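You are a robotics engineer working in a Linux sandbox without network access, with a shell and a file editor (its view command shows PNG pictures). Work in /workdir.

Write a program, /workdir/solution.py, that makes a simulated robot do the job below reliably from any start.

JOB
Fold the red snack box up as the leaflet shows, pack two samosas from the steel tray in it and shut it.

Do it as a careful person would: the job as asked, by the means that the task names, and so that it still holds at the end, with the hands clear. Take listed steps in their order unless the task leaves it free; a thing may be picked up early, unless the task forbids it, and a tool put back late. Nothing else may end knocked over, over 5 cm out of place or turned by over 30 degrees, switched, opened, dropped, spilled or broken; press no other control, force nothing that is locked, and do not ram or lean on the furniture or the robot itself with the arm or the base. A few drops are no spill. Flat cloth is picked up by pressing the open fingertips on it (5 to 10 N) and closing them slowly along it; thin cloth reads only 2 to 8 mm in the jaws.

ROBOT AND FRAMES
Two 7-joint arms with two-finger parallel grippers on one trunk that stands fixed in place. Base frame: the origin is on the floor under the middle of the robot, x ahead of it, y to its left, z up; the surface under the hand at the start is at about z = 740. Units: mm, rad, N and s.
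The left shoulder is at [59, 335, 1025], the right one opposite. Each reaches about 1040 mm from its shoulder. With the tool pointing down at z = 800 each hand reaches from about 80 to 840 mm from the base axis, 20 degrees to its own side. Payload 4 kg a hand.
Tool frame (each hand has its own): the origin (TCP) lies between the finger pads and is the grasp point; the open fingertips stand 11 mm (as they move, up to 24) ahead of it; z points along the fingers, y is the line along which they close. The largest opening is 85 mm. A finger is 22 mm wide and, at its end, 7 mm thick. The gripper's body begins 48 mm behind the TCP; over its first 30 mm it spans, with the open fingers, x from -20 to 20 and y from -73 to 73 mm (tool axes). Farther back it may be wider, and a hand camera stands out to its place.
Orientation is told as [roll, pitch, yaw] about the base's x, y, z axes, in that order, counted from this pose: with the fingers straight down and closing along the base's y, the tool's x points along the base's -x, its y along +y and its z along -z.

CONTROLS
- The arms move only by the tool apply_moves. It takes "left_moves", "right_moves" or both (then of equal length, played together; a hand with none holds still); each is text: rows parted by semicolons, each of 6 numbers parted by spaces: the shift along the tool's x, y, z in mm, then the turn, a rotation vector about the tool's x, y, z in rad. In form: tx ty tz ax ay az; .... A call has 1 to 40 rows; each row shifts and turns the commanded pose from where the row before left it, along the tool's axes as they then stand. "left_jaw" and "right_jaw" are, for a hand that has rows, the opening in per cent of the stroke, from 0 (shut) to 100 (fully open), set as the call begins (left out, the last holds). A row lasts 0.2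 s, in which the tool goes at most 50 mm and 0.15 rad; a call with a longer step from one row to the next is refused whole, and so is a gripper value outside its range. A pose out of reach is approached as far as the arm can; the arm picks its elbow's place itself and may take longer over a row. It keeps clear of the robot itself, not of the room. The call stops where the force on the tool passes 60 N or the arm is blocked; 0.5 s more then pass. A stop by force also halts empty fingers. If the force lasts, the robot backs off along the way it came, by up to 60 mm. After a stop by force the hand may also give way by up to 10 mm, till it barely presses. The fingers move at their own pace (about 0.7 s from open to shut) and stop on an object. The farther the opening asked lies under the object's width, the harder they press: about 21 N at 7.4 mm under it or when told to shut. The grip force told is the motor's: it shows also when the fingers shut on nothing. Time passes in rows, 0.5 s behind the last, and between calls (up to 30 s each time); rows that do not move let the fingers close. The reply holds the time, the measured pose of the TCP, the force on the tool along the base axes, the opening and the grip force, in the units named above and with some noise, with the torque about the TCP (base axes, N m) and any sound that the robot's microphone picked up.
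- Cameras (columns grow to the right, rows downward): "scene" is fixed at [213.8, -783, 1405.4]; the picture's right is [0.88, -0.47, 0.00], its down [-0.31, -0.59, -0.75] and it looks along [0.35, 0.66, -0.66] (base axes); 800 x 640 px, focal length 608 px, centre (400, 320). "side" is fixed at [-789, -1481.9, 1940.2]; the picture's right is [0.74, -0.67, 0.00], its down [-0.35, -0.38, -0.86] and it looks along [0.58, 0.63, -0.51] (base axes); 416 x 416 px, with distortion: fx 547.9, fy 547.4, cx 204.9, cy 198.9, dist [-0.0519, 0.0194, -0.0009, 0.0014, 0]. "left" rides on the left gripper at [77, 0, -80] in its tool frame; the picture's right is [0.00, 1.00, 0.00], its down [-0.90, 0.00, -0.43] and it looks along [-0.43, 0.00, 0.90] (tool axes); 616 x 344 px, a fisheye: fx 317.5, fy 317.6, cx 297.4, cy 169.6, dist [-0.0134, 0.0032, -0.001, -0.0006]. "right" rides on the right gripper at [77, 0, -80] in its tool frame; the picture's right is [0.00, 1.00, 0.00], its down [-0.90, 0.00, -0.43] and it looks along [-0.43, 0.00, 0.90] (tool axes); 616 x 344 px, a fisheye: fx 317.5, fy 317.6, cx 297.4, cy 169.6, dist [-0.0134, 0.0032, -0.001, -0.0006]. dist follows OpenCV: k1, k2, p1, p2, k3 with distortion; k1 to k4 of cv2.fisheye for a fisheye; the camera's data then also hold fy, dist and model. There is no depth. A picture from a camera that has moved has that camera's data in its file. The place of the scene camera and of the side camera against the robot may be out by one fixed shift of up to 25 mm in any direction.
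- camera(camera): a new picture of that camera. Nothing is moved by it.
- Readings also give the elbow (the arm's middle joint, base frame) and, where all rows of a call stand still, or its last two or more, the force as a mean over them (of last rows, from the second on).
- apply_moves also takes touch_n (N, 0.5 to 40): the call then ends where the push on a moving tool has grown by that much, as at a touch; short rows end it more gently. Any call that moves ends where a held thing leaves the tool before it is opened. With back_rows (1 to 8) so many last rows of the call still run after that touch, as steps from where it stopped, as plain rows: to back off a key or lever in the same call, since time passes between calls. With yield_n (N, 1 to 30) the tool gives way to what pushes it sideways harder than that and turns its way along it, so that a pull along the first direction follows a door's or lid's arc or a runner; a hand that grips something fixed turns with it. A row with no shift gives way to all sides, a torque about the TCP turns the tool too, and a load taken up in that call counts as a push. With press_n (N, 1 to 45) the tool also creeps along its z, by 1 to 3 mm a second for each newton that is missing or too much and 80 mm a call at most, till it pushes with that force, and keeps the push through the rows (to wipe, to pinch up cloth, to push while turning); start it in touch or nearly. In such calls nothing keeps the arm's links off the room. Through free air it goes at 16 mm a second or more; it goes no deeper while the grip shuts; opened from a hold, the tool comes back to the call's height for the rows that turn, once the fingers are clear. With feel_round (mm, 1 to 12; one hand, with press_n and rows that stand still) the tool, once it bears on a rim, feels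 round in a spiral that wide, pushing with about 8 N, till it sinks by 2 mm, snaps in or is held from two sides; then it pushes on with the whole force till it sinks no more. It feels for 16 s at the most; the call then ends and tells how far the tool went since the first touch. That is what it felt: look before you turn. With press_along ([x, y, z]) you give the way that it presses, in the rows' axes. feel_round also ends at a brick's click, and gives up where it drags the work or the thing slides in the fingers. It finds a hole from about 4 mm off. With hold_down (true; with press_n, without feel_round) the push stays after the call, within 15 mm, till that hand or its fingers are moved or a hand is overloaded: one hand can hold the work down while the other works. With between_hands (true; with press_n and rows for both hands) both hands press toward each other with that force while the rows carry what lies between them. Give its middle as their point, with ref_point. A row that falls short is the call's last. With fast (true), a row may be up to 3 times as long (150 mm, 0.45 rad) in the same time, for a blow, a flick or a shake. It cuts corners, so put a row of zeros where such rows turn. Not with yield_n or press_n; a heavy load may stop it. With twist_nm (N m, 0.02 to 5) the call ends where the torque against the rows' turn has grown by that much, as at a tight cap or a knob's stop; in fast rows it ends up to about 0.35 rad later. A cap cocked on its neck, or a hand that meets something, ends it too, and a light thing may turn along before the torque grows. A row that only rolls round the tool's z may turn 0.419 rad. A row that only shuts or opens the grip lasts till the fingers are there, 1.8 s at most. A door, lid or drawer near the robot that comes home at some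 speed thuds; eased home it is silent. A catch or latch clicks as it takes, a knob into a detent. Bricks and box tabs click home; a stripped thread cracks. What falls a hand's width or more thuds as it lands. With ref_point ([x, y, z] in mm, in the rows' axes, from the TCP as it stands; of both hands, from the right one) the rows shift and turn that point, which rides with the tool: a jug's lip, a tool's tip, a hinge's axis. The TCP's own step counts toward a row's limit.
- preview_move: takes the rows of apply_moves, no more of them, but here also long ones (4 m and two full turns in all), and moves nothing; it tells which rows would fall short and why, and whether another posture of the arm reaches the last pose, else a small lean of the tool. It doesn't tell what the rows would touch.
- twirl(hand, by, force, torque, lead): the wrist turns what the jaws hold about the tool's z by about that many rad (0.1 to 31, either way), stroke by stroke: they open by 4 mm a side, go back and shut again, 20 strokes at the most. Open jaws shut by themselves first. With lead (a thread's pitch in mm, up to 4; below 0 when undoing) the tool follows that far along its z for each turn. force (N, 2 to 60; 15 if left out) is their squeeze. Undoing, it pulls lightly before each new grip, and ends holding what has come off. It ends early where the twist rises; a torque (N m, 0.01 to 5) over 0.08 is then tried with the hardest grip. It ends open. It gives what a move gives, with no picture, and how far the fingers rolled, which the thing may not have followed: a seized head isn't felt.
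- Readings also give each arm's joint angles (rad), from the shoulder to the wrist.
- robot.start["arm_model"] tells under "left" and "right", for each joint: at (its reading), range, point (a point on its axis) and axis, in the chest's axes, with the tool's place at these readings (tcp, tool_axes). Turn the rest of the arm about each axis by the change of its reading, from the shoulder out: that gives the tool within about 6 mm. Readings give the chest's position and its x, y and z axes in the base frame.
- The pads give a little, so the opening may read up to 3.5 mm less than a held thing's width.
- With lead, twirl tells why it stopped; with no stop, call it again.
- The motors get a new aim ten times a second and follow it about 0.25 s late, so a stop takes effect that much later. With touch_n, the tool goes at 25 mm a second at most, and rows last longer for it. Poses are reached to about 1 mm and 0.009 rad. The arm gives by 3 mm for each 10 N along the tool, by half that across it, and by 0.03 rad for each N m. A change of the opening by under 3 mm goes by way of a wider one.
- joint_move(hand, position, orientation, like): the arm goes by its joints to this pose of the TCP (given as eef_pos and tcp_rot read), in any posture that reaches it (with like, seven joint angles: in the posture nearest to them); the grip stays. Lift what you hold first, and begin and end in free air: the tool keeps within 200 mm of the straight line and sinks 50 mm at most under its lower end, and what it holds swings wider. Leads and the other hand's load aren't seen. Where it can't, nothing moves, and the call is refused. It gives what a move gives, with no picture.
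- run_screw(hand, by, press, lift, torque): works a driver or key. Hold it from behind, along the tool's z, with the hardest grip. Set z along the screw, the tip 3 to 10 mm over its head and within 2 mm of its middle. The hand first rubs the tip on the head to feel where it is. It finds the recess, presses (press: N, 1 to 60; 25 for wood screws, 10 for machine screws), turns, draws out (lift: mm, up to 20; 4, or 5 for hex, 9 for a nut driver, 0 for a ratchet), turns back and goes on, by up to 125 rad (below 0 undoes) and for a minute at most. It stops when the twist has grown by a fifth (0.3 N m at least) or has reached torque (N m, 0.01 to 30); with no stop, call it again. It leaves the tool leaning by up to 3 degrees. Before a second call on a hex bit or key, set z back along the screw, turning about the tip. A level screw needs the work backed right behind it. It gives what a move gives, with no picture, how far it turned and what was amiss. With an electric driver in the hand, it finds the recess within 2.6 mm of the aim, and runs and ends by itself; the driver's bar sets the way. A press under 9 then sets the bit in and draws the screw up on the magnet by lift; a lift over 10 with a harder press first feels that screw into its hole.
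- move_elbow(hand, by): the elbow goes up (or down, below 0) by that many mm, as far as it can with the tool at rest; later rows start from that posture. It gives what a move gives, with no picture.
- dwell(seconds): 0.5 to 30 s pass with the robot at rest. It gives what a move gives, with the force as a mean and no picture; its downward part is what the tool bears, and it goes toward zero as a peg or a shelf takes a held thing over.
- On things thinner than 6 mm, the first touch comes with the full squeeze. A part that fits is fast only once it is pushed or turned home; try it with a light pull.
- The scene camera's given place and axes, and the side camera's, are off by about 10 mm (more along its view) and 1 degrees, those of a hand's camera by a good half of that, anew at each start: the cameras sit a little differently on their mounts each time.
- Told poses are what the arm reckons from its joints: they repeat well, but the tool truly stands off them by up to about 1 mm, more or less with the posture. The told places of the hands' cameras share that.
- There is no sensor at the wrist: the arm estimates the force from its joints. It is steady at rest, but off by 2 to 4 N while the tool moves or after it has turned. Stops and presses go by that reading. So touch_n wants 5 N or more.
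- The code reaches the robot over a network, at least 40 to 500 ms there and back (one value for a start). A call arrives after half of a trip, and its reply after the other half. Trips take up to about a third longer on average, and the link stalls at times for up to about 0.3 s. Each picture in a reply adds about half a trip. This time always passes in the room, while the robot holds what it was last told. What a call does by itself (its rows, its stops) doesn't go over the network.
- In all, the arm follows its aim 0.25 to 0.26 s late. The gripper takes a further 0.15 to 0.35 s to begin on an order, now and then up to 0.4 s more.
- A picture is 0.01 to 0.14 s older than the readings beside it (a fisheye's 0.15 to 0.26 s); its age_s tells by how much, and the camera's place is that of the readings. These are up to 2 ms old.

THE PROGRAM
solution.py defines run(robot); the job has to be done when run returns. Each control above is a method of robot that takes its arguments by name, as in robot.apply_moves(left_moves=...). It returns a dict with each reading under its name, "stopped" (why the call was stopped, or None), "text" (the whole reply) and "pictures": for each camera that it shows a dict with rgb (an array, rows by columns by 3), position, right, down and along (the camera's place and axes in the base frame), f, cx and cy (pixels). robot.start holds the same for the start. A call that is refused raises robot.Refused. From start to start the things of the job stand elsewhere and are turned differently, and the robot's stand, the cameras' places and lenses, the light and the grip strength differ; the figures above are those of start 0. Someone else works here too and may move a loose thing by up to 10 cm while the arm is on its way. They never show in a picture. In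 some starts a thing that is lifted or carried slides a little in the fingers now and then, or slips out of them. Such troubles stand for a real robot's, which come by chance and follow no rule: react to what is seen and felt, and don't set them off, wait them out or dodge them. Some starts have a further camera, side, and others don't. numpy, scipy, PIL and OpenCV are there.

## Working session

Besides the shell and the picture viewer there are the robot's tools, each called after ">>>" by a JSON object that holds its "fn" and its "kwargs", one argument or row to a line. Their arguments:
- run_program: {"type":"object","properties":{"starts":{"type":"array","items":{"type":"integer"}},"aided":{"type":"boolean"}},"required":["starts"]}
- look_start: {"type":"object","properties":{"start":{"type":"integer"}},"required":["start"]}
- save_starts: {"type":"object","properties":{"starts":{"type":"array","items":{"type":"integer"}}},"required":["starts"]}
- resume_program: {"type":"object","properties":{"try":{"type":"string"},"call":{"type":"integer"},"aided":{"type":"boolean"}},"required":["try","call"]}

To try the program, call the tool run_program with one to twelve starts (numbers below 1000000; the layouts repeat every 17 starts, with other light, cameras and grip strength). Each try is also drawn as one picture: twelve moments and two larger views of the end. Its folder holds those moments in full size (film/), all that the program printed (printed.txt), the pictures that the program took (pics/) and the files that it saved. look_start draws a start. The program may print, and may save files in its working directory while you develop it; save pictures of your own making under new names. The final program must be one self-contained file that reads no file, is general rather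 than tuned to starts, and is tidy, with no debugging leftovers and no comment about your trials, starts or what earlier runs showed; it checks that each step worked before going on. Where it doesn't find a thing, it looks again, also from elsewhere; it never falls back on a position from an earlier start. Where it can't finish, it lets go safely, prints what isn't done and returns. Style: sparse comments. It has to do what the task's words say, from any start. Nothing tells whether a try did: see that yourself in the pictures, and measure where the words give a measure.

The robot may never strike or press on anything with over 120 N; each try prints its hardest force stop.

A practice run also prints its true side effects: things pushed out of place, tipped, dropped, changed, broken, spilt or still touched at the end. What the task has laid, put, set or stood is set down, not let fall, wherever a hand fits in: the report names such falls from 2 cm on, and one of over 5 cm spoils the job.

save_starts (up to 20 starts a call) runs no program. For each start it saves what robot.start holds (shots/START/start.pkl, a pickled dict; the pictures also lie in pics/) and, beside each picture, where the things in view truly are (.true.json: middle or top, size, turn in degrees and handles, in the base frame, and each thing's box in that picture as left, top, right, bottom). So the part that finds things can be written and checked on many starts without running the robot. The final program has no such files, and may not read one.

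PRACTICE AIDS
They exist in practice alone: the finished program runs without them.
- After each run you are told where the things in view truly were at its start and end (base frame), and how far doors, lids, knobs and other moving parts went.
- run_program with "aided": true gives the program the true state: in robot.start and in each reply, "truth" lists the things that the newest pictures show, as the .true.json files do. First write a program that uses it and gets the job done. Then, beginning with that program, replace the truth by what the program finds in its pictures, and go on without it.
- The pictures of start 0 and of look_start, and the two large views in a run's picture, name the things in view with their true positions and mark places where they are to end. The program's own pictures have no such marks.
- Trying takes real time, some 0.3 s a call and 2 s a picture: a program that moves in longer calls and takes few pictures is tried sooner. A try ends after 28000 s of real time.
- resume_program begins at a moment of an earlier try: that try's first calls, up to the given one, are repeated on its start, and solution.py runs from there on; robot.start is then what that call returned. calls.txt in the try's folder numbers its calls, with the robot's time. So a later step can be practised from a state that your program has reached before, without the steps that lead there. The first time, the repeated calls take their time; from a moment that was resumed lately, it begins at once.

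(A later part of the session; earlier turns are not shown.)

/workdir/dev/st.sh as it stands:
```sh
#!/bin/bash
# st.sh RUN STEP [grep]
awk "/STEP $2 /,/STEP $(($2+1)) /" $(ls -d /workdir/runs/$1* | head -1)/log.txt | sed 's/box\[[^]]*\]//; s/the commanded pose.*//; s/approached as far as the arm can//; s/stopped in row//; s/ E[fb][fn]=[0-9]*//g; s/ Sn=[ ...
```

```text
truly, at the end (base frame, mm): red snack box middle [425.0, -214.0, 741.0], turned -178.0 degrees; red snack box inside top [425.0, -216.0, 743.0], turned -178.0 degrees; samosa middle [395.0, -233.0, 752.0], turned -120.0 degrees; red snack box wall top middle [422.0, -125.0, 791.0], turned to 89.7 degrees (shut 90.0, open 0.0); red snack box right front ear middle [355.0, -128.0, 766.0], turned to 89.6 degrees (shut 90.0, open 0.0); red snack box front wall middle [422.0, -122.0, 766.0], turned to 89.4 degrees (shut 90.0, open 0.0); red snack box inner wall middle [422.0, -129.0, 766.0], turned to 89.4 degrees (shut 90.0, open 0.0); red snack box lid flap middle [422.0, -134.0, 766.0], turned to 85.9 degrees (shut 90.0, open 0.0); red snack box right back ear middle [359.0, -305.0, 766.0], turned to 89.4 degrees (shut 90.0, open 0.0); red snack box back wall middle [429.0, -306.0, 766.0], turned to 87.5 degrees (shut 90.0, open 0.0); red snack box lid middle [426.0, -221.0, 789.0], turned to 93.8 degrees (shut 90.0, open 0.0); red snack box left front ear middle [489.0, -123.0, 766.0], turned to 89.6 degrees (shut 90.0, open 0.0); red snack box right lid wing middle [335.0, -222.0, 769.0], turned to 93.9 degrees (shut 90.0, open 0.0); red snack box right side middle [329.0, -217.0, 766.0], turned to 89.4 degrees (shut 90.0, open 0.0); red snack box left back ear middle [498.0, -300.0, 766.0], turned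 to 89.4 degrees (shut 90.0, open 0.0); red snack box left lid wing middle [516.0, -215.0, 769.0], turned to 92.9 degrees (shut 90.0, open 0.0)
truly, parts that move: red snack box left back ear turns from 90 (shut) to 0 (open) degrees: 0 at the start, -9.3 to 153.7 on the way, 89.4 at the end; red snack box left side turns from 90 (shut) to 0 (open) degrees: 0 at the start, 0 to 139 on the way, 89.4 at the end; red snack box back wall turns from 90 (shut) to 0 (open) degrees: -0 at the start, -2.2 to 90.6 on the way, 87.5 at the end; red snack box left lid wing turns from 90 (shut) to 0 (open) degrees: 0 at the start, 0 to 159.3 on the way, 92.9 at the end; red snack box left front ear turns from 90 (shut) to 0 (open) degrees: -0 at the start, -9.3 to 135.7 on the way, 89.6 at the end; red snack box lid turns from 90 (shut) to 0 (open) degrees: 0 at the start, -1.1 to 93.8 on the way, 93.8 at the end; red snack box inner wall turns from 90 (shut) to 0 (open) degrees: 0 at the start, 0 to 121.6 on the way, 89.4 at the end; red snack box front wall turns from 90 (shut) to 0 (open) degrees: -0 at the start, -0.1 to 92.3 on the way, 89.4 at the end
The box is folded, holds two samosas and is shut.

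start 305: the program ran to its end; ended at 905 s after 423 calls; force stops 0; side effects: none; picture: runs/067_start305/film.png
truly, at the start (base frame, mm): red snack box middle [426.0, -112.0, 741.0], turned -164.0 degrees; samosa middle [417.0, 172.0, 753.0], turned 30.0 degrees; red snack box inside top [426.0, -113.0, 743.0], turned -164.0 degrees; samosa middle [393.0, 252.0, 753.0], turned -170.0 degrees; red snack box left back ear middle [574.0, -190.0, 741.0], turned to 0.0 degrees (shut 90.0, open 0.0); red snack box back wall middle [457.0, -224.0, 741.0], turned to -0.0 degrees (shut 90.0, open 0.0); red snack box left side middle [542.0, -79.0, 741.0], turned to 0.0 degrees (shut 90.0, open 0.0); leaflet middle [734.0, -87.0, 873.0], turned -90.0 degrees; red snack box left lid wing middle [596.0, -303.0, 741.0], turned to 0.0 degrees (shut 90.0, open 0.0); red snack box lid middle [488.0, -330.0, 741.0], turned to 0.0 degrees (shut 90.0, open 0.0); steel tray middle [406.0, 213.0, 745.0], turned 18.0 degrees; red snack box right back ear middle [341.0, -256.0, 741.0], turned to 0.0 degrees (shut 90.0, open 0.0); red snack box right side middle [309.0, -145.0, 741.0], turned to 0.0 degrees (shut 90.0, open 0.0); red snack box left front ear middle [510.0, 34.0, 741.0], turned to -0.0 degrees (shut 90.0, open 0.0); red snack box front wall middle [394.0, 0.0, 741.0], turned to -0.0 degrees (shut 90.0, open 0.0); red snack box right lid wing middle [382.0, -364.0, 741.0], turned to 0.0 degrees (shut 90.0, open 0.0)
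truly, at the end (base frame, mm): red snack box middle [432.0, -103.0, 741.0], turned -178.0 degrees; samosa middle [476.0, -120.0, 752.0], turned -119.0 degrees; red snack box inside top [432.0, -105.0, 743.0], turned -178.0 degrees; samosa middle [392.0, -110.0, 752.0], turned 1.0 degrees; red snack box wall top middle [429.0, -14.0, 791.0], turned to 88.9 degrees (shut 90.0, open 0.0); red snack box right front ear middle [362.0, -17.0, 766.0], turned to 89.6 degrees (shut 90.0, open 0.0); red snack box front wall middle [429.0, -11.0, 766.0], turned to 89.4 degrees (shut 90.0, open 0.0); red snack box inner wall middle [429.0, -18.0, 767.0], turned to 90.3 degrees (shut 90.0, open 0.0); red snack box lid flap middle [429.0, -23.0, 766.0], turned to 85.8 degrees (shut 90.0, open 0.0); red snack box right back ear middle [366.0, -194.0, 766.0], turned to 89.4 degrees (shut 90.0, open 0.0); red snack box back wall middle [435.0, -196.0, 766.0], turned to 87.5 degrees (shut 90.0, open 0.0); red snack box lid middle [432.0, -110.0, 788.0], turned to 93.9 degrees (shut 90.0, open 0.0); red snack box left front ear middle [496.0, -12.0, 766.0], turned to 89.6 degrees (shut 90.0, open 0.0); red snack box right lid wing middle [342.0, -110.0, 769.0], turned to 96.1 degrees (shut 90.0, open 0.0); red snack box right side middle [335.0, -106.0, 766.0], turned to 89.7 degrees (shut 90.0, open 0.0); red snack box left back ear middle [504.0, -189.0, 766.0], turned to 89.5 degrees (shut 90.0, open 0.0)
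truly, parts that move: red snack box left back ear turns from 90 (shut) to 0 (open) degrees: 0 at the start, -8.8 to 151.5 on the way, 89.5 at the end; red snack box back wall turns from 90 (shut) to 0 (open) degrees: -0 at the start, -2.2 to 90.6 on the way, 87.5 at the end; red snack box left side turns from 90 (shut) to 0 (open) degrees: 0 at the start, 0 to 138.8 on the way, 89.5 at the end; red snack box left lid wing turns from 90 (shut) to 0 (open) degrees: 0 at the start, 0 to 159.8 on the way, 93.1 at the end; red snack box lid turns from 90 (shut) to 0 (open) degrees: 0 at the start, -1.1 to 93.9 on the way, 93.9 at the end; red snack box right back ear turns from 90 (shut) to 0 (open) degrees: 0 at the start, -12.6 to 160.3 on the way, 89.4 at the end; red snack box right side turns from 90 (shut) to 0 (open) degrees: 0 at the start, -0.1 to 140.6 on the way, 89.7 at the end; red snack box left front ear turns from 90 (shut) to 0 (open) degrees: -0 at the start, -8.8 to 136.2 on the way, 89.6 at the end
The box is folded, holds two samosas and is shut.

start 175: the program ran to its end; ended at 918 s after 441 calls; force stops 0; side effects: none; picture: runs/067_start175/film.png
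truly, at the start (base frame, mm): red snack box middle [408.0, -256.0, 741.0], turned 165.0 degrees; samosa middle [335.0, 89.0, 753.0], turned -44.0 degrees; red snack box inside top [407.0, -258.0, 743.0], turned 165.0 degrees; samosa middle [385.0, 155.0, 753.0], turned 156.0 degrees; steel tray middle [358.0, 122.0, 745.0], turned 144.0 degrees; red snack box left back ear middle [496.0, -399.0, 741.0], turned to 0.0 degrees (shut 90.0, open 0.0); red snack box inner wall middle [451.0, -90.0, 741.0], turned to 0.0 degrees (shut 90.0, open 0.0); red snack box left lid wing middle [457.0, -508.0, 741.0], turned to 0.0 degrees (shut 90.0, open 0.0); red snack box right front ear middle [321.0, -112.0, 741.0], turned to -0.0 degrees (shut 90.0, open 0.0); red snack box back wall middle [378.0, -369.0, 741.0], turned to -0.0 degrees (shut 90.0, open 0.0); red snack box wall top middle [444.0, -117.0, 741.0], turned to -0.0 degrees (shut 90.0, open 0.0); red snack box left side middle [525.0, -287.0, 741.0], turned to 0.0 degrees (shut 90.0, open 0.0); red snack box lid middle [350.0, -476.0, 741.0], turned to 0.0 degrees (shut 90.0, open 0.0); red snack box front wall middle [437.0, -144.0, 741.0], turned to -0.0 degrees (shut 90.0, open 0.0); red snack box right back ear middle [262.0, -338.0, 741.0], turned to 0.0 degrees (shut 90.0, open 0.0); red snack box lid flap middle [323.0, -579.0, 741.0], turned to 0.0 degrees (shut 90.0, open 0.0)
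truly, at the end (base frame, mm): red snack box middle [467.0, -257.0, 741.0], turned -174.0 degrees; samosa middle [503.0, -272.0, 752.0], turned 127.0 degrees; red snack box inside top [467.0, -259.0, 743.0], turned -174.0 degrees; samosa middle [437.0, -255.0, 752.0], turned -54.0 degrees; red snack box wall top middle [458.0, -169.0, 791.0], turned to 90.0 degrees (shut 90.0, open 0.0); red snack box right front ear middle [391.0, -176.0, 766.0], turned to 89.6 degrees (shut 90.0, open 0.0); red snack box front wall middle [458.0, -166.0, 766.0], turned to 89.4 degrees (shut 90.0, open 0.0); red snack box inner wall middle [458.0, -173.0, 766.0], turned to 89.2 degrees (shut 90.0, open 0.0); red snack box lid flap middle [459.0, -177.0, 767.0], turned to 86.0 degrees (shut 90.0, open 0.0); red snack box back wall middle [476.0, -349.0, 766.0], turned to 87.5 degrees (shut 90.0, open 0.0); red snack box right back ear middle [407.0, -352.0, 766.0], turned to 89.4 degrees (shut 90.0, open 0.0); red snack box lid middle [468.0, -264.0, 789.0], turned to 93.7 degrees (shut 90.0, open 0.0); red snack box left front ear middle [525.0, -162.0, 766.0], turned to 89.6 degrees (shut 90.0, open 0.0); red snack box right lid wing middle [376.0, -271.0, 769.0], turned to 91.8 degrees (shut 90.0, open 0.0); red snack box right side middle [371.0, -267.0, 766.0], turned to 89.4 degrees (shut 90.0, open 0.0); red snack box left back ear middle [545.0, -338.0, 766.0], turned to 89.4 degrees (shut 90.0, open 0.0)
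truly, parts that move: red snack box left back ear turns from 90 (shut) to 0 (open) degrees: 0 at the start, -7.4 to 153.7 on the way, 89.4 at the end; red snack box inner wall turns from 90 (shut) to 0 (open) degrees: 0 at the start, 0 to 122 on the way, 89.2 at the end; red snack box left lid wing turns from 90 (shut) to 0 (open) degrees: 0 at the start, 0 to 157.9 on the way, 91.7 at the end; red snack box right front ear turns from 90 (shut) to 0 (open) degrees: -0 at the start, -16.9 to 133.6 on the way, 89.6 at the end; red snack box back wall turns from 90 (shut) to 0 (open) degrees: -0 at the start, -6.3 to 90.5 on the way, 87.5 at the end; red snack box wall top turns from 90 (shut) to 0 (open) degrees: -0 at the start, -0 to 94.6 on the way, 90 at the end; red snack box left side turns from 90 (shut) to 0 (open) degrees: 0 at the start, 0 to 138.1 on the way, 89.6 at the end; red snack box lid turns from 90 (shut) to 0 (open) degrees: 0 at the start, -1.1 to 93.7 on the way, 93.7 at the end
retry turn the near back ear in (3,)
The box is folded, holds two samosas and is shut.

start 340: the program ran to its end; ended at 825 s after 365 calls; force stops 0; side effects: none; picture: runs/067_start340/film.png
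truly, at the start (base frame, mm): red snack box middle [447.0, -165.0, 741.0], turned 172.0 degrees; samosa middle [562.0, 238.0, 753.0], turned 166.0 degrees; red snack box inside top [446.0, -167.0, 743.0], turned 172.0 degrees; samosa middle [552.0, 155.0, 753.0], turned 6.0 degrees; red snack box back wall middle [430.0, -280.0, 741.0], turned to -0.0 degrees (shut 90.0, open 0.0); red snack box left back ear middle [550.0, -297.0, 741.0], turned to 0.0 degrees (shut 90.0, open 0.0); steel tray middle [559.0, 197.0, 745.0], turned -6.0 degrees; red snack box left side middle [566.0, -182.0, 741.0], turned to 0.0 degrees (shut 90.0, open 0.0); red snack box lid middle [414.0, -390.0, 741.0], turned to 0.0 degrees (shut 90.0, open 0.0); red snack box left lid wing middle [524.0, -409.0, 741.0], turned to 0.0 degrees (shut 90.0, open 0.0); red snack box right back ear middle [310.0, -262.0, 741.0], turned to 0.0 degrees (shut 90.0, open 0.0); red snack box inner wall middle [471.0, 5.0, 741.0], turned to -0.0 degrees (shut 90.0, open 0.0); red snack box right side middle [327.0, -148.0, 741.0], turned to 0.0 degrees (shut 90.0, open 0.0); red snack box front wall middle [463.0, -50.0, 741.0], turned to -0.0 degrees (shut 90.0, open 0.0); red snack box left front ear middle [583.0, -66.0, 741.0], turned to -0.0 degrees (shut 90.0, open 0.0); red snack box wall top middle [467.0, -22.0, 741.0], turned to -0.0 degrees (shut 90.0, open 0.0)
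truly, at the end (base frame, mm): red snack box middle [468.0, -164.0, 741.0], turned 179.0 degrees; samosa middle [562.0, 238.0, 753.0], turned 166.0 degrees; red snack box inside top [468.0, -165.0, 743.0], turned 179.0 degrees; samosa middle [552.0, 155.0, 753.0], turned 6.0 degrees; red snack box wall top middle [470.0, -75.0, 791.0], turned to 88.4 degrees (shut 90.0, open 0.0); red snack box left front ear middle [538.0, -77.0, 766.0], turned to 89.6 degrees (shut 90.0, open 0.0); red snack box front wall middle [470.0, -72.0, 766.0], turned to 89.4 degrees (shut 90.0, open 0.0); red snack box left back ear middle [536.0, -253.0, 766.0], turned to 89.6 degrees (shut 90.0, open 0.0); red snack box inner wall middle [470.0, -79.0, 767.0], turned to 90.8 degrees (shut 90.0, open 0.0); red snack box back wall middle [466.0, -280.0, 742.0], turned to 0.1 degrees (shut 90.0, open 0.0); red snack box lid middle [464.0, -391.0, 742.0], turned to -0.1 degrees (shut 90.0, open 0.0); red snack box left lid wing middle [575.0, -396.0, 742.0], turned to 0.1 degrees (shut 90.0, open 0.0); red snack box right front ear middle [403.0, -74.0, 766.0], turned to 89.6 degrees (shut 90.0, open 0.0); red snack box right back ear middle [397.0, -249.0, 766.0], turned to 94.0 degrees (shut 90.0, open 0.0); red snack box left side middle [565.0, -166.0, 766.0], turned to 89.6 degrees (shut 90.0, open 0.0); red snack box lid flap middle [462.0, -497.0, 742.0], turned to 0.6 degrees (shut 90.0, open 0.0)
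truly, parts that move: red snack box back wall turns from 90 (shut) to 0 (open) degrees: -0 at the start, -2.2 to 4.8 on the way, 0.1 at the end; red snack box left back ear turns from 90 (shut) to 0 (open) degrees: 0 at the start, -7 to 154.3 on the way, 89.6 at the end; red snack box left side turns from 90 (shut) to 0 (open) degrees: 0 at the start, 0 to 137.9 on the way, 89.6 at the end; red snack box lid turns from 90 (shut) to 0 (open) degrees: 0 at the start, -1.2 to 5.2 on the way, -0.1 at the end; red snack box left lid wing turns from 90 (shut) to 0 (open) degrees: 0 at the start, 0 to 0.2 on the way, 0.1 at the end; red snack box right back ear turns from 90 (shut) to 0 (open) degrees: 0 at the start, -12.8 to 160.9 on the way, 94 at the end; red snack box inner wall turns from 90 (shut) to 0 (open) degrees: -0 at the start, -0 to 108.6 on the way, 90.8 at the end; red snack box right side turns from 90 (shut) to 0 (open) degrees: 0 at the start, 0 to 140.7 on the way, 89.6 at the end
retreat at 256
retry raise the back wall (3,)
retreat at 287
retry raise the back wall (6,)
retreat at 318
retry raise the back wall (6,)
retreat at 349
retreat at 361
Stopped: could not raise the back wall. Not done: raise the back wall, bend the far wing, bend the near wing, crease the near wing, crease the far wing, bend the flap, pack two samosas, shut the lid.

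start 363: the program ran to its end; ended at 1106 s after 563 calls; force stops 0; side effects: none; picture: runs/067_start363/film.png
truly, at the start (base frame, mm): red snack box middle [481.0, -151.0, 741.0], turned 161.0 degrees; samosa middle [358.0, 136.0, 753.0], turned -32.0 degrees; red snack box inside top [480.0, -152.0, 743.0], turned 161.0 degrees; samosa middle [416.0, 195.0, 753.0], turned 128.0 degrees; red snack box inner wall middle [537.0, 12.0, 741.0], turned to -0.0 degrees (shut 90.0, open 0.0); steel tray middle [388.0, 165.0, 745.0], turned -44.0 degrees; red snack box wall top middle [528.0, -14.0, 741.0], turned to -0.0 degrees (shut 90.0, open 0.0); red snack box front wall middle [519.0, -41.0, 741.0], turned to -0.0 degrees (shut 90.0, open 0.0); red snack box right front ear middle [405.0, 0.0, 741.0], turned to -0.0 degrees (shut 90.0, open 0.0); red snack box back wall middle [443.0, -261.0, 741.0], turned to -0.0 degrees (shut 90.0, open 0.0); red snack box right side middle [366.0, -111.0, 741.0], turned to 0.0 degrees (shut 90.0, open 0.0); red snack box right back ear middle [329.0, -221.0, 741.0], turned to 0.0 degrees (shut 90.0, open 0.0); red snack box left front ear middle [634.0, -79.0, 741.0], turned to -0.0 degrees (shut 90.0, open 0.0); red baby t-shirt middle [723.0, 317.0, 760.0], its own corners (two of the hem, then the upper outer ends) [[679.0, 338.0, 741.0], [711.0, 335.0, 742.0], [661.0, 348.0, 743.0], [754.0, 263.0, 741.0]], the middle of its top edge [730.0, 386.0, 742.0], 28% lying open; red snack box left side middle [596.0, -190.0, 741.0], turned to 0.0 degrees (shut 90.0, open 0.0); red snack box left back ear middle [558.0, -299.0, 741.0], turned to 0.0 degrees (shut 90.0, open 0.0)
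truly, at the end (base frame, mm): red snack box middle [483.0, -137.0, 741.0], turned 171.0 degrees; samosa middle [510.0, -160.0, 752.0], turned 109.0 degrees; red snack box inside top [483.0, -139.0, 743.0], turned 171.0 degrees; samosa middle [445.0, -136.0, 752.0], turned -9.0 degrees; red snack box wall top middle [497.0, -49.0, 791.0], turned to 88.8 degrees (shut 90.0, open 0.0); red snack box right front ear middle [431.0, -39.0, 765.0], turned to 89.6 degrees (shut 90.0, open 0.0); red snack box lid flap middle [496.0, -58.0, 769.0], turned to 86.6 degrees (shut 90.0, open 0.0); red snack box front wall middle [498.0, -46.0, 766.0], turned to 89.4 degrees (shut 90.0, open 0.0); red snack box inner wall middle [496.0, -53.0, 767.0], turned to 90.3 degrees (shut 90.0, open 0.0); red snack box lid middle [482.0, -144.0, 790.0], turned to 93.0 degrees (shut 90.0, open 0.0); red snack box back wall middle [468.0, -228.0, 766.0], turned to 87.5 degrees (shut 90.0, open 0.0); red snack box right back ear middle [401.0, -213.0, 765.0], turned to 89.5 degrees (shut 90.0, open 0.0); red snack box left front ear middle [564.0, -60.0, 766.0], turned to 89.6 degrees (shut 90.0, open 0.0); red snack box right lid wing middle [393.0, -126.0, 771.0], turned to 96.0 degrees (shut 90.0, open 0.0); red snack box right side middle [388.0, -122.0, 766.0], turned to 91.5 degrees (shut 90.0, open 0.0); red snack box left back ear middle [537.0, -235.0, 766.0], turned to 89.5 degrees (shut 90.0, open 0.0)
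truly, parts that move: red snack box inner wall turns from 90 (shut) to 0 (open) degrees: -0 at the start, -0 to 108.8 on the way, 90.3 at the end; red snack box wall top turns from 90 (shut) to 0 (open) degrees: -0 at the start, -0 to 97.7 on the way, 88.8 at the end; red snack box front wall turns from 90 (shut) to 0 (open) degrees: -0 at the start, -0.1 to 90.3 on the way, 89.4 at the end; red snack box right front ear turns from 90 (shut) to 0 (open) degrees: -0 at the start, -12.9 to 134.4 on the way, 89.6 at the end; red snack box back wall turns from 90 (shut) to 0 (open) degrees: -0 at the start, -2.3 to 91.1 on the way, 87.5 at the end; red snack box right side turns from 90 (shut) to 0 (open) degrees: 0 at the start, 0 to 140.7 on the way, 91.5 at the end; red snack box right back ear turns from 90 (shut) to 0 (open) degrees: 0 at the start, -12.9 to 162.4 on the way, 89.5 at the end; red snack box left front ear turns from 90 (shut) to 0 (open) degrees: -0 at the start, -7.7 to 137.2 on the way, 89.6 at the end
retreat at 216
retry lock the front wall (3,)
retreat at 286
retry raise the back wall (3,)
retreat at 317
retry raise the back wall (6,)
retreat at 348
retry raise the back wall (6,)
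The box is folded, holds two samosas and is shut.

start 382: the program ran to its end; ended at 1066 s after 532 calls; force stops 0; side effects: none; picture: runs/067_start382/film.png
truly, at the start (base frame, mm): red snack box middle [480.0, -325.0, 741.0], turned 168.0 degrees; samosa middle [480.0, 34.0, 753.0], turned -41.0 degrees; red snack box inside top [480.0, -327.0, 743.0], turned 168.0 degrees; samosa middle [526.0, 104.0, 753.0], turned 159.0 degrees; red snack box left back ear middle [574.0, -464.0, 741.0], turned to 0.0 degrees (shut 90.0, open 0.0); red snack box left lid wing middle [540.0, -574.0, 741.0], turned to 0.0 degrees (shut 90.0, open 0.0); red snack box left side middle [599.0, -351.0, 741.0], turned to 0.0 degrees (shut 90.0, open 0.0); red snack box back wall middle [456.0, -439.0, 741.0], turned to -0.0 degrees (shut 90.0, open 0.0); red snack box lid middle [432.0, -547.0, 741.0], turned to 0.0 degrees (shut 90.0, open 0.0); steel tray middle [501.0, 69.0, 745.0], turned 147.0 degrees; red snack box left front ear middle [624.0, -236.0, 741.0], turned to -0.0 degrees (shut 90.0, open 0.0); leaflet middle [755.0, -218.0, 873.0], turned -94.0 degrees; red snack box right back ear middle [338.0, -412.0, 741.0], turned to 0.0 degrees (shut 90.0, open 0.0); red snack box lid flap middle [409.0, -651.0, 741.0], turned to 0.0 degrees (shut 90.0, open 0.0); red snack box right lid wing middle [323.0, -527.0, 741.0], turned to 0.0 degrees (shut 90.0, open 0.0); red snack box front wall middle [505.0, -211.0, 741.0], turned to -0.0 degrees (shut 90.0, open 0.0)
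truly, at the end (base frame, mm): red snack box middle [461.0, -334.0, 741.0], turned 173.0 degrees; samosa middle [491.0, -346.0, 752.0], turned 114.0 degrees; red snack box inside top [461.0, -335.0, 743.0], turned 173.0 degrees; samosa middle [435.0, -325.0, 752.0], turned -68.0 degrees; red snack box wall top middle [472.0, -246.0, 790.0], turned to 91.6 degrees (shut 90.0, open 0.0); red snack box right front ear middle [405.0, -238.0, 766.0], turned to 89.6 degrees (shut 90.0, open 0.0); red snack box front wall middle [472.0, -243.0, 766.0], turned to 89.4 degrees (shut 90.0, open 0.0); red snack box inner wall middle [471.0, -250.0, 766.0], turned to 87.6 degrees (shut 90.0, open 0.0); red snack box lid flap middle [471.0, -254.0, 767.0], turned to 86.0 degrees (shut 90.0, open 0.0); red snack box back wall middle [450.0, -426.0, 766.0], turned to 87.5 degrees (shut 90.0, open 0.0); red snack box lid middle [460.0, -341.0, 789.0], turned to 93.6 degrees (shut 90.0, open 0.0); red snack box right back ear middle [382.0, -413.0, 766.0], turned to 89.4 degrees (shut 90.0, open 0.0); red snack box left front ear middle [539.0, -254.0, 766.0], turned to 89.6 degrees (shut 90.0, open 0.0); red snack box right lid wing middle [370.0, -327.0, 770.0], turned to 92.8 degrees (shut 90.0, open 0.0); red snack box right side middle [365.0, -322.0, 766.0], turned to 89.4 degrees (shut 90.0, open 0.0); red snack box left back ear middle [519.0, -430.0, 766.0], turned to 89.4 degrees (shut 90.0, open 0.0)
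truly, parts that move: red snack box left back ear turns from 90 (shut) to 0 (open) degrees: 0 at the start, -9.9 to 152.4 on the way, 89.4 at the end; red snack box left lid wing turns from 90 (shut) to 0 (open) degrees: 0 at the start, 0 to 159.6 on the way, 93 at the end; red snack box left side turns from 90 (shut) to 0 (open) degrees: 0 at the start, -0.1 to 139.3 on the way, 89.4 at the end; red snack box back wall turns from 90 (shut) to 0 (open) degrees: -0 at the start, -2.3 to 90.5 on the way, 87.5 at the end; red snack box lid turns from 90 (shut) to 0 (open) degrees: 0 at the start, -1.1 to 93.6 on the way, 93.6 at the end; red snack box left front ear turns from 90 (shut) to 0 (open) degrees: -0 at the start, -9.9 to 135.5 on the way, 89.6 at the end; red snack box right back ear turns from 90 (shut) to 0 (open) degrees: 0 at the start, -12.6 to 152.9 on the way, 89.4 at the end; red snack box lid flap turns from 90 (shut) to 0 (open) degrees: 0 at the start, -3.7 to 95.2 on the way, 86 at the end
retreat at 217
retry lock the front wall (3,)
retreat at 263
retry lock the front wall (6,)
The box is folded, holds two samosas and is shut.

start 400: the program ran to its end; ended at 1088 s after 503 calls; force stops 0; side effects: none; picture: runs/067_start400/film.png
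truly, at the start (base frame, mm): red snack box middle [591.0, -158.0, 741.0], turned -158.0 degrees; samosa middle [465.0, 135.0, 753.0], turned -68.0 degrees; red snack box inside top [592.0, -160.0, 743.0], turned -158.0 degrees; samosa middle [537.0, 176.0, 753.0], turned 132.0 degrees; steel tray middle [499.0, 156.0, 745.0], turned 120.0 degrees; red snack box right back ear middle [521.0, -310.0, 741.0], turned to 0.0 degrees (shut 90.0, open 0.0); red snack box right side middle [479.0, -203.0, 741.0], turned to 0.0 degrees (shut 90.0, open 0.0); red snack box inner wall middle [528.0, 1.0, 741.0], turned to 0.0 degrees (shut 90.0, open 0.0); red snack box right lid wing middle [573.0, -413.0, 741.0], turned to 0.0 degrees (shut 90.0, open 0.0); red snack box back wall middle [634.0, -266.0, 741.0], turned to -0.0 degrees (shut 90.0, open 0.0); red snack box wall top middle [538.0, -24.0, 741.0], turned to -0.0 degrees (shut 90.0, open 0.0); red snack box right front ear middle [435.0, -94.0, 741.0], turned to -0.0 degrees (shut 90.0, open 0.0); red snack box front wall middle [548.0, -50.0, 741.0], turned to -0.0 degrees (shut 90.0, open 0.0); red snack box left front ear middle [661.0, -4.0, 741.0], turned to -0.0 degrees (shut 90.0, open 0.0); red snack box lid middle [675.0, -370.0, 741.0], turned to 0.0 degrees (shut 90.0, open 0.0); red baby t-shirt middle [823.0, 267.0, 760.0], its own corners (two of the hem, then the upper outer ends) [[779.0, 289.0, 741.0], [811.0, 285.0, 742.0], [761.0, 298.0, 743.0], [854.0, 213.0, 741.0]], the middle of its top edge [830.0, 336.0, 742.0], 28% lying open
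truly, at the end (base frame, mm): red snack box middle [506.0, -181.0, 741.0], turned 179.0 degrees; red snack box inside top [506.0, -183.0, 743.0], turned 179.0 degrees; samosa middle [476.0, -173.0, 752.0], turned -62.0 degrees; red snack box wall top middle [507.0, -92.0, 791.0], turned to 81.6 degrees (shut 90.0, open 0.0); red snack box right front ear middle [440.0, -92.0, 766.0], turned to 89.6 degrees (shut 90.0, open 0.0); red snack box front wall middle [507.0, -89.0, 766.0], turned to 89.5 degrees (shut 90.0, open 0.0); red snack box inner wall middle [507.0, -96.0, 767.0], turned to 97.5 degrees (shut 90.0, open 0.0); red snack box lid flap middle [507.0, -101.0, 768.0], turned to 86.4 degrees (shut 90.0, open 0.0); red snack box lid middle [506.0, -188.0, 789.0], turned to 93.3 degrees (shut 90.0, open 0.0); red snack box back wall middle [505.0, -274.0, 766.0], turned to 87.5 degrees (shut 90.0, open 0.0); red snack box right back ear middle [436.0, -269.0, 766.0], turned to 89.6 degrees (shut 90.0, open 0.0); red snack box left front ear middle [575.0, -93.0, 766.0], turned to 89.6 degrees (shut 90.0, open 0.0); red snack box right lid wing middle [415.0, -184.0, 770.0], turned to 91.8 degrees (shut 90.0, open 0.0); red snack box right side middle [410.0, -180.0, 766.0], turned to 89.4 degrees (shut 90.0, open 0.0); red snack box left back ear middle [575.0, -270.0, 766.0], turned to 89.6 degrees (shut 90.0, open 0.0); red snack box left lid wing middle [597.0, -186.0, 770.0], turned to 93.0 degrees (shut 90.0, open 0.0)
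truly, parts that move: red snack box right back ear turns from 90 (shut) to 0 (open) degrees: 0 at the start, -19.1 to 153 on the way, 89.6 at the end; red snack box right side turns from 90 (shut) to 0 (open) degrees: 0 at the start, 0 to 143.1 on the way, 89.4 at the end; red snack box inner wall turns from 90 (shut) to 0 (open) degrees: 0 at the start, 0 to 109.6 on the way, 97.5 at the end; red snack box right lid wing turns from 90 (shut) to 0 (open) degrees: 0 at the start, 0 to 158.6 on the way, 91.8 at the end; red snack box back wall turns from 90 (shut) to 0 (open) degrees: -0 at the start, -2.2 to 90.5 on the way, 87.5 at the end; red snack box wall top turns from 90 (shut) to 0 (open) degrees: -0 at the start, -0 to 98.2 on the way, 81.6 at the end; red snack box right front ear turns from 90 (shut) to 0 (open) degrees: -0 at the start, -19.1 to 133.9 on the way, 89.6 at the end; red snack box front wall turns from 90 (shut) to 0 (open) degrees: -0 at the start, -0.1 to 91.3 on the way, 89.5 at the end
retreat at 215
retry lock the front wall (3,)
The box is folded, holds two samosas and is shut.

start 423: the program ran to its end; ended at 875 s after 427 calls; force stops 0; side effects: none; picture: runs/067_start423/film.png
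truly, at the start (base frame, mm): red snack box middle [436.0, -215.0, 741.0], turned 169.0 degrees; samosa middle [322.0, 201.0, 753.0], turned -152.0 degrees; red snack box inside top [436.0, -217.0, 743.0], turned 169.0 degrees; samosa middle [370.0, 133.0, 753.0], turned 48.0 degrees; red snack box inner wall middle [468.0, -47.0, 741.0], turned to 0.0 degrees (shut 90.0, open 0.0); red snack box back wall middle [415.0, -330.0, 741.0], turned to -0.0 degrees (shut 90.0, open 0.0); red snack box wall top middle [463.0, -74.0, 741.0], turned to -0.0 degrees (shut 90.0, open 0.0); red baby t-shirt middle [673.0, 267.0, 760.0], its own corners (two of the hem, then the upper outer ends) [[629.0, 288.0, 741.0], [661.0, 285.0, 742.0], [611.0, 298.0, 743.0], [704.0, 213.0, 741.0]], the middle of its top edge [680.0, 336.0, 742.0], 28% lying open; red snack box left side middle [555.0, -238.0, 741.0], turned to 0.0 degrees (shut 90.0, open 0.0); steel tray middle [347.0, 169.0, 745.0], turned 36.0 degrees; red snack box left back ear middle [534.0, -351.0, 741.0], turned to 0.0 degrees (shut 90.0, open 0.0); red snack box front wall middle [458.0, -101.0, 741.0], turned to -0.0 degrees (shut 90.0, open 0.0); red snack box left front ear middle [577.0, -122.0, 741.0], turned to -0.0 degrees (shut 90.0, open 0.0); red snack box right side middle [317.0, -193.0, 741.0], turned to 0.0 degrees (shut 90.0, open 0.0); leaflet middle [756.0, -115.0, 873.0], turned -76.0 degrees; red snack box right back ear middle [296.0, -307.0, 741.0], turned to 0.0 degrees (shut 90.0, open 0.0)
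truly, at the end (base frame, mm): red snack box middle [449.0, -215.0, 741.0], turned 172.0 degrees; samosa middle [479.0, -214.0, 752.0], turned 52.0 degrees; red snack box inside top [449.0, -217.0, 743.0], turned 172.0 degrees; samosa middle [416.0, -228.0, 752.0], turned -129.0 degrees; red snack box wall top middle [461.0, -128.0, 790.0], turned to 92.7 degrees (shut 90.0, open 0.0); red snack box right front ear middle [394.0, -119.0, 766.0], turned to 89.6 degrees (shut 90.0, open 0.0); red snack box front wall middle [461.0, -124.0, 766.0], turned to 89.4 degrees (shut 90.0, open 0.0); red snack box lid flap middle [460.0, -136.0, 768.0], turned to 86.3 degrees (shut 90.0, open 0.0); red snack box inner wall middle [460.0, -131.0, 766.0], turned to 86.5 degrees (shut 90.0, open 0.0); red snack box back wall middle [436.0, -307.0, 766.0], turned to 87.5 degrees (shut 90.0, open 0.0); red snack box lid middle [448.0, -222.0, 789.0], turned to 93.4 degrees (shut 90.0, open 0.0); red snack box right back ear middle [369.0, -294.0, 766.0], turned to 89.5 degrees (shut 90.0, open 0.0); red snack box left front ear middle [528.0, -137.0, 766.0], turned to 89.6 degrees (shut 90.0, open 0.0); red snack box right lid wing middle [358.0, -207.0, 770.0], turned to 93.5 degrees (shut 90.0, open 0.0); red snack box right side middle [354.0, -202.0, 766.0], turned to 90.7 degrees (shut 90.0, open 0.0); red snack box left back ear middle [506.0, -312.0, 766.0], turned to 89.4 degrees (shut 90.0, open 0.0)
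truly, parts that move: red snack box inner wall turns from 90 (shut) to 0 (open) degrees: 0 at the start, 0 to 109.3 on the way, 86.5 at the end; red snack box back wall turns from 90 (shut) to 0 (open) degrees: -0 at the start, -2.1 to 90.7 on the way, 87.5 at the end; red snack box wall top turns from 90 (shut) to 0 (open) degrees: -0 at the start, -0 to 97.8 on the way, 92.7 at the end; red snack box left side turns from 90 (shut) to 0 (open) degrees: 0 at the start, 0 to 138.5 on the way, 89.5 at the end; red snack box left back ear turns from 90 (shut) to 0 (open) degrees: 0 at the start, -8.3 to 154.1 on the way, 89.4 at the end; red snack box front wall turns from 90 (shut) to 0 (open) degrees: -0 at the start, -0.1 to 89.9 on the way, 89.4 at the end; red snack box left front ear turns from 90 (shut) to 0 (open) degrees: -0 at the start, -8.3 to 136.3 on the way, 89.6 at the end; red snack box right side turns from 90 (shut) to 0 (open) degrees: 0 at the start, 0 to 141 on the way, 90.7 at the end
The box is folded, holds two samosas and is shut.
```

```bash
cd /workdir && for s in 214 340 363; do echo == $s; dev/st.sh 067_start$s 8 130 | head -26; done; for s in 157 250 305 175 382 400 423; do echo == $s; dev/st.sh 067_start$s 8 130 | grep -A1 'LOOK' | head -5; done
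```

```text
== 214
STEP 8 call 232 raise the back wall t=489
233 fold_back:923 l[-0. 88. 91.] F[-0. -0.  2.] o40   
234 fold_back:924 r[  -1. -385.   84.] F[-1.  2. -2.] o0   
LOOK #237  err[-0.2 -0.9  0.2] Sf=90(95) F=90 T=85(95) I=95(84) sup 0.87/231
238 fold_back:926 l[ 0. 88. 24.] F[-1. -1.  1.] o40   
239 fold_back:927 l[ 0. 89. 22.] F[-1. -1.  2.] o10 I=86  
240 fold_back:928 l[ 0. 92. 22.] F[-0. -1.  0.] o10 B=-2 Lid=-1  tilt8 
241 fold_back:929 r[  -0. -342.   12.] F[-0.  1.  1.] o0   tilt8 
242 fold_back:930 l[ 1. 89. 22.] F[-1.  0.  0.] o10 Lid=5  
243 fold_back:931 l[ 1. 89. 23.] F[-1. -1. -0.] o34 T=93 Lid=4  tilt1 
244 fold_back:932 l[ 1. 89. 93.] F[-1. -1.  0.] o34   tilt1 
LOOK #251 * err[-1.2 -3.9  0.2] Sf=90(95) F=90 T=85(93) I=95(86) B=-0(5) Lid=0(5) sup 0.34/39
RETREAT <run_path>.Unseen: the box is not to be seen
252 retreat:1361 r[  -1. -377.   61.] F[-1. -0. -0.] o0 B=0 Lid=-0  
LOOK #263 * err[-0.2 -0.8  0.1] Sf=90 F=89 T=85(93) I=95(86) sup 0.96/811
RETRY 8
264 fold_back:923 l[-0. 88. 92.] F[-2. -1. -1.] o40   
265 fold_back:924 r[   1. -384.   83.] F[-1.  0.  1.] o0   
LOOK #268  err[-0.5 -1.2  0.1] Sf=90(95) F=90 T=85(93) I=95(86) sup 0.86/229
269 fold_back:926 l[-0. 88. 24.] F[-0. -1.  0.] o40   
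270 fold_back:927 l[-0. 89. 22.] F[ 0. -1.  0.] o10 I=88  
271 fold_back:928 l[-0. 92. 22.] F[-1. -1. -0.] o10 Lid=-1  tilt10 
272 fold_back:929 r[  -1. -342.   12.] F[-0.  1.  1.] o0   tilt9 
273 fold_back:930 l[ 0. 89. 22.] F[-1.  1. -0.] o10 Lid=5  
274 fold_back:931 l[ 0. 89. 24.] F[-1.  0.  0.] o34 T=91 Lid=4  tilt1 
275 fold_back:932 l[ 0. 89. 94.] F[-1. -1. -1.] o34   tilt1 
== 340
STEP 8 call 237 raise the back wall t=550
238 fold_back:923 l[-0. 88. 92.] F[ 0. -2. -1.] o40   
239 fold_back:924 r[  -2. -385.   83.] F[3. 3. 1.] o0   
LOOK #242  err[ 0.9 -1.7 -0.2] Sf=90(90)(94) F=90 T=85(95) I=95(84) sup 0.84/231
243 fold_back:926 l[-0. 88. 25.] F[ 2. -1.  0.] o40   
244 fold_back:927 l[-0. 88. 22.] F[ 1. -2.  0.] o10 I=86  
245 fold_back:928 l[-0. 93. 23.] F[ 1. -2. -0.] o10 B=-2 Lid=-1  tilt8 
246 fold_back:929 r[   1. -343.   12.] F[ 1.  1. -1.] o0   tilt8 
247 fold_back:930 l[ 0. 89. 23.] F[ 1.  0. -1.] o10 Lid=5  
248 fold_back:931 l[ 0. 89. 23.] F[ 0. -1. -2.] o34 Lid=4 T=93  tilt1 
249 fold_back:932 l[ 0. 89. 94.] F[ 2. -0. -1.] o34   tilt1 
LOOK #256 * err[ 0.2 -3.8  0.5] Sf=90(90)(94) F=90 T=85(93) I=95(86) B=0(5) Lid=-0(5) sup 0.40/54
RETREAT <run_path>.Unseen: the box is not to be seen
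257 retreat:1361 r[  -0. -376.   60.] F[2. 0. 1.] o0 B=0 Lid=-0  
LOOK #268 * err[ 0.7 -0.8  0.1] Sf=90(94) F=89 T=85(93) I=95(86) sup 0.94/792
RETRY 8
269 fold_back:923 l[ 0. 88. 91.] F[-0. -1. -1.] o40   
270 fold_back:924 r[   1. -384.   83.] F[2. 1. 2.] o0   
LOOK #273  err[ 0.6 -1.7  0.3] Sf=90(94) F=90 T=85(93) I=95(86) sup 0.85/237
274 fold_back:926 l[-1. 89. 23.] F[ 2. -1. -0.] o40   
275 fold_back:927 l[-1. 89. 22.] F[-0. -0. -0.] o10 I=88  
276 fold_back:928 l[-0. 93. 23.] F[ 0. -1. -1.] o10 Lid=-1  tilt10 
277 fold_back:929 r[   0. -343.   12.] F[2. 3. 0.] o0   tilt10 
278 fold_back:930 l[-0. 88. 22.] F[ 0.  0. -1.] o10 Lid=5  
279 fold_back:931 l[-0. 89. 23.] F[ 0. -1. -1.] o34 Lid=4 T=92  tilt1 
280 fold_back:932 l[-0. 89. 93.] F[-0. -2. -0.] o34   tilt1 
== 363
STEP 8 call 267 raise the back wall t=544
268 fold_back:923 l[-0. 88. 92.] F[-1.  0.  2.] o40   
269 fold_back:924 r[  -2. -385.   83.] F[ 1.  1. -2.] o0   
LOOK #272  err[-1.1  0.1  0.2] Sf=90 F=89 T=85(95) I=95(84) sup 0.97/258
273 fold_back:926 l[-0. 87. 24.] F[0. 0. 2.] o40   
274 fold_back:927 l[-1. 88. 22.] F[1. 1. 3.] o10 I=86  
275 fold_back:928 l[-1. 91. 22.] F[-1.  0.  0.] o10 B=-2 Lid=-1  tilt9 
276 fold_back:929 r[   1. -342.   11.] F[ 1.  0. -1.] o0   tilt9 
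277 fold_back:930 l[-1. 88. 22.] F[-1.  0. -0.] o10 Lid=5  
278 fold_back:931 l[-0. 88. 23.] F[ 0.  0. -1.] o34 T=93 Lid=4  tilt1 
279 fold_back:932 l[-0. 88. 94.] F[ 0. -0. -0.] o34   tilt1 
LOOK #286 * err[-2.  -2.   0.3] Sf=90(90) F=89 T=85(93) I=95(86) B=-0(5) Lid=0(5) sup 0.41/51
RETREAT <run_path>.Unseen: the box is not to be seen
287 retreat:1361 r[   0. -377.   60.] F[ 0. -0. -2.] o0 B=0 Lid=-0  
LOOK #298 * err[-0.5 -0.1  0.3] Sf=90 F=89 T=85(93) I=95(86) sup 0.94/744
RETRY 8
299 fold_back:923 l[-1. 88. 92.] F[ 1. -2. -0.] o40   
300 fold_back:924 r[  -0. -385.   85.] F[ 0. -0. -2.] o0   
LOOK #303  err[-0.5 -0.6  0.1] Sf=90(95) F=90 T=85(93) I=95(86) sup 0.86/230
304 fold_back:926 l[ 1. 89. 24.] F[ 1. -2.  1.] o40   
305 fold_back:927 l[ 0. 89. 22.] F[ 1. -1.  1.] o10 I=87  
306 fold_back:928 l[-0. 93. 23.] F[ 1. -0. -0.] o10 B=-2 Lid=-1  tilt10 
307 fold_back:929 r[   0. -342.   12.] F[ 1. -1. -2.] o0   tilt10 
308 fold_back:930 l[ 1. 89. 22.] F[2. 0. 1.] o10 Lid=5  
309 fold_back:931 l[ 1. 89. 23.] F[ 1. -0.  1.] o34 T=92  tilt1 
310 fold_back:932 l[ 1. 89. 93.] F[ 1. -1. -0.] o34   tilt1 
== 157
LOOK #239  err[ 0.4 -2.1  0.2] Sf=89(89) F=89 T=85(90) I=95(89) sup 0.84/239
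240 fold_back:926 l[ 0. 89. 25.] F[ 1.  0. -2.] o40   
--
LOOK #253 * err[ 0.2 -1.6  0.4] Sf=90 F=89 T=85(89) I=95(91) Lid=6(3) sup 0.59/77
254 fold_back:935 r[   0. -343.   13.] F[ 3.  0. -4.] o0 B=5 Lid=5  
== 250
LOOK #227  err[-0.8 -2.  -0.1] Sf=90(94) F=90 T=85(93) I=95(86) sup 0.87/227
228 fold_back:926 l[-0. 88. 24.] F[-1.  2. -2.] o40   
--
LOOK #241 * err[-0.8  0.1 -0.4] Sf=90 F=89 T=85(91) I=95(88) B=0(5) Lid=10(5) sup 0.70/88
242 fold_back:935 r[  -1. -343.   13.] F[-5.  0. -3.] o0   
== 305
LOOK #225  err[-0.5  0.1 -0. ] Sf=90(88) F=89 T=85(92) I=95(87) sup 0.85/250
226 fold_back:926 l[ 0. 88. 23.] F[-2. -0. -1.] o40   
--
LOOK #239 * err[ 0.4 -1.  -0.2] Sf=90(88) F=89 T=85(90) I=95(89) B=0(3) Lid=7(3) sup 0.92/131
240 fold_back:935 r[   0. -344.   12.] F[-0. -3. -0.] o0 B=5 Lid=5  
== 175
LOOK #242  err[ 0.6 -1.4  0.3] Sf=90(89)(89) F=90 T=85(93) I=95(86) sup 0.85/244
243 fold_back:926 l[-1. 88. 24.] F[ 1. -0. -0.] o40   
--
LOOK #256 * err[ 1.1 -0.6 -0.1] Sf=90(89) F=89 T=85(91) I=95(88) B=1(5) Lid=10(5) sup 0.70/95
257 fold_back:935 r[  -0. -343.   12.] F[ 1. -0.  3.] o0   
== 382
LOOK #334  err[-0.3 -2.   0.1] Sf=89(89) F=90 T=85(93) I=95(86) sup 0.86/259
335 fold_back:926 l[-0. 88. 23.] F[1. 1. 1.] o40   
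--
LOOK #348 * err[-0.6 -0.2 -0. ] Sf=90 F=89 T=85(92) I=95(87) B=0(5) Lid=10(5) sup 0.52/72
349 fold_back:935 r[   0. -343.   12.] F[-0. -1. -3.] o0   
== 400
LOOK #305  err[ 0.3 -0.5  0.1] Sf=89 F=89 T=85(75) I=95(104) sup 0.87/248
306 fold_back:926 l[-1. 89. 25.] F[0. 0. 1.] o40   
--
LOOK #319 * err[ 3.1 -0.  -0.4] Sf=90 F=90 T=85(77) I=95(102) B=0(5) Lid=11(5) sup 0.51/66
320 fold_back:935 r[   1. -343.   11.] F[-0.  2.  0.] o0   
== 423
LOOK #226  err[-0.   0.9 -0. ] Sf=90(90) F=89 T=85(95) I=95(84) sup 0.91/235
227 fold_back:926 l[-1. 88. 24.] F[ 0. -2.  0.] o40   
--
LOOK #240 * err[-0.4 -0.4 -0.2] Sf=90(89) F=89 T=85(93) I=95(86) B=0(5) Lid=11(5) sup 0.80/82
241 fold_back:935 r[   1. -343.   12.] F[-1. -5. -2.] o0   
```

```bash
cd /workdir && for s in 157 214 250 305 175 340 363 382 400 423; do echo == $s; dev/st.sh 067_start$s 6 110 | grep -E 'fold_front' | tail -6 | cut -d' ' -f3-; done
```

```text
== 157
l[  0. 130.  81.] F[-1.  3. -0.] o0 T=38  
l[  1. 130.  75.] F[1. 3. 1.] o0 I=13 T=50 F=37  
l[ 1. 65. 81.] F[-0.  2. -0.] o0 I=10 T=43 F=86 Sf=77  
l[ 1. 57. 48.] F[-4. -2. 22.] o0 I=71 T=34 F=91 Sf=84  
l[ 2. 61. 38.] F[ 0. -2.  4.] o0 I=73 T=56 F=89 Sf=86  
l[ -0. 167. 126.] F[ 1. -1.  0.] o0 I=40 T=30 F=51 Sf=81  
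== 214
l[  0. 131.  81.] F[-1.  4.  1.] o0   
l[  1. 131.  75.] F[1. 3. 2.] o0 F=36 T=48 I=14  
l[ 1. 65. 81.] F[-0.  2.  2.] o0 Sf=76 F=86 T=42 I=11  
l[ 1. 61. 39.] F[-0. -3.  7.] o0 Sf=87 F=87 T=72 I=53  
l[ 1. 61. 38.] F[-0. -2.  6.] o0 T=74  
l[ -0. 168. 126.] F[-0. -2. -1.] o0 Sf=81 F=50 T=41 I=29  
== 250
l[  0. 131.  81.] F[-1.  4. -3.] o0   
l[  0. 130.  74.] F[-0.  5. -2.] o0 Sf=79 I=8 F=54 T=28  
l[ 1. 66. 79.] F[-1.  6. -2.] o0 Sf=78 I=11 F=92 T=32  
l[ 0. 54. 53.] F[-4. -1. 23.] o0 Sf=81 I=59 T=34  
l[ 0. 60. 39.] F[-2.  1.  3.] o0 Sf=85 I=79 F=90 T=48  
l[  0. 167. 125.] F[-0.  2. -3.] o0 Sf=82 I=40 F=52 T=24  
== 305
l[  1. 130.  80.] F[-4.  3. -0.] o0   
l[  0. 129.  73.] F[-2.  1. -1.] o0 F=54 I=8 T=29  
l[ 1. 65. 80.] F[-2.  2.  0.] o0 Sf=78 F=92 I=11 T=33  
l[ 1. 55. 53.] F[-7.  1. 29.] o0 Sf=81 I=65 T=31  
l[ 1. 60. 38.] F[-1. -0.  5.] o0 Sf=85 F=90 I=84 T=46  
l[  1. 166. 126.] F[-3. -0. -1.] o0 Sf=81 F=52 I=45 T=24  
== 175
l[  0. 130.  81.] F[ 0.  1. -0.] o0   
l[  0. 129.  74.] F[ 1.  2. -3.] o0 I=9 T=27 F=54  
l[ 1. 65. 80.] F[-0.  4.  0.] o0 I=12 T=31 Sf=77 F=92  
l[ 1. 54. 55.] F[-1. -2. 23.] o0 I=57 T=34 Sf=81  
l[ 1. 56. 50.] F[-1. -3. 18.] o0 I=68 Sf=84 F=92  
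l[ -0. 167. 126.] F[ 1. -2. -0.] o0 I=36 T=22 Sf=81 F=52  
== 340
l[  0. 130.  81.] F[-0.  3.  0.] o0   
l[  0. 131.  74.] F[-1.  4.  2.] o0 F=35 T=50  
l[-0. 65. 80.] F[-0.  0.  1.] o0 Sf=77 I=12 F=85 T=44  
l[ 1. 60. 39.] F[ 1. -4.  6.] o0 Sf=88 I=46 F=86 T=78  
l[ 1. 60. 38.] F[ 1. -4.  4.] o0 T=80  
l[ -0. 167. 125.] F[ 0. -2. -0.] o0 Sf=81 I=24 F=50 T=45  
== 363
l[ -0. 130.  81.] F[-0.  4.  2.] o0   
l[  0. 131.  75.] F[-1.  4.  2.] o0 T=52 F=36  
l[-1. 64. 80.] F[1. 3. 0.] o0 I=8 T=45 F=86 Sf=77  
l[-1. 59. 39.] F[ 1. -4.  7.] o0 I=23 T=94 F=87 Sf=89  
l[-1. 59. 38.] F[ 1. -4.  6.] o0 T=96  
l[ -1. 167. 126.] F[ 0.  1. -0.] o0 I=10 T=55 F=50 Sf=81  
== 382
l[ -1. 131.  81.] F[0. 3. 1.] o0   
l[ -0. 131.  75.] F[-3.  4.  1.] o0 F=36 T=49 I=14  
l[-1. 65. 81.] F[-0.  3.  1.] o0 Sf=77 F=86 T=43 I=12  
l[-1. 60. 41.] F[ 2. -4.  6.] o0 Sf=88 T=85 I=36  
l[-1. 60. 39.] F[ 1. -4.  4.] o0 T=88  
l[ -2. 167. 126.] F[ 0.  0. -1.] o0 Sf=82 F=50 T=50 I=18  
== 400
l[ -0. 130.  81.] F[1. 3. 3.] o0   
l[  0. 130.  75.] F[-1.  5.  1.] o0 T=49 F=37  
l[ 0. 65. 80.] F[1. 3. 0.] o0 I=11 T=43 F=86 Sf=78  
l[ 0. 58. 41.] F[ 1. -3.  7.] o0 I=28 T=87 Sf=90  
l[-0. 58. 39.] F[ 1. -2.  5.] o0 T=90  
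l[  0. 167. 127.] F[1. 2. 2.] o0 I=13 T=52 F=49 Sf=81  
== 423
l[  0. 130.  81.] F[ 0.  4. -1.] o0 F=41  
l[  0. 130.  74.] F[1. 3. 2.] o0 T=50 F=36  
l[-0. 65. 80.] F[-1.  2.  2.] o0 I=11 T=45 Sf=77 F=84  
l[-0. 58. 40.] F[ 0. -5.  5.] o0 I=21 T=95 Sf=90 F=87  
l[-1. 58. 39.] F[ 2. -6.  4.] o0 T=97  
l[ -0. 167. 125.] F[-0. -1. -1.] o0 I=9 T=56 Sf=81 F=49  
```

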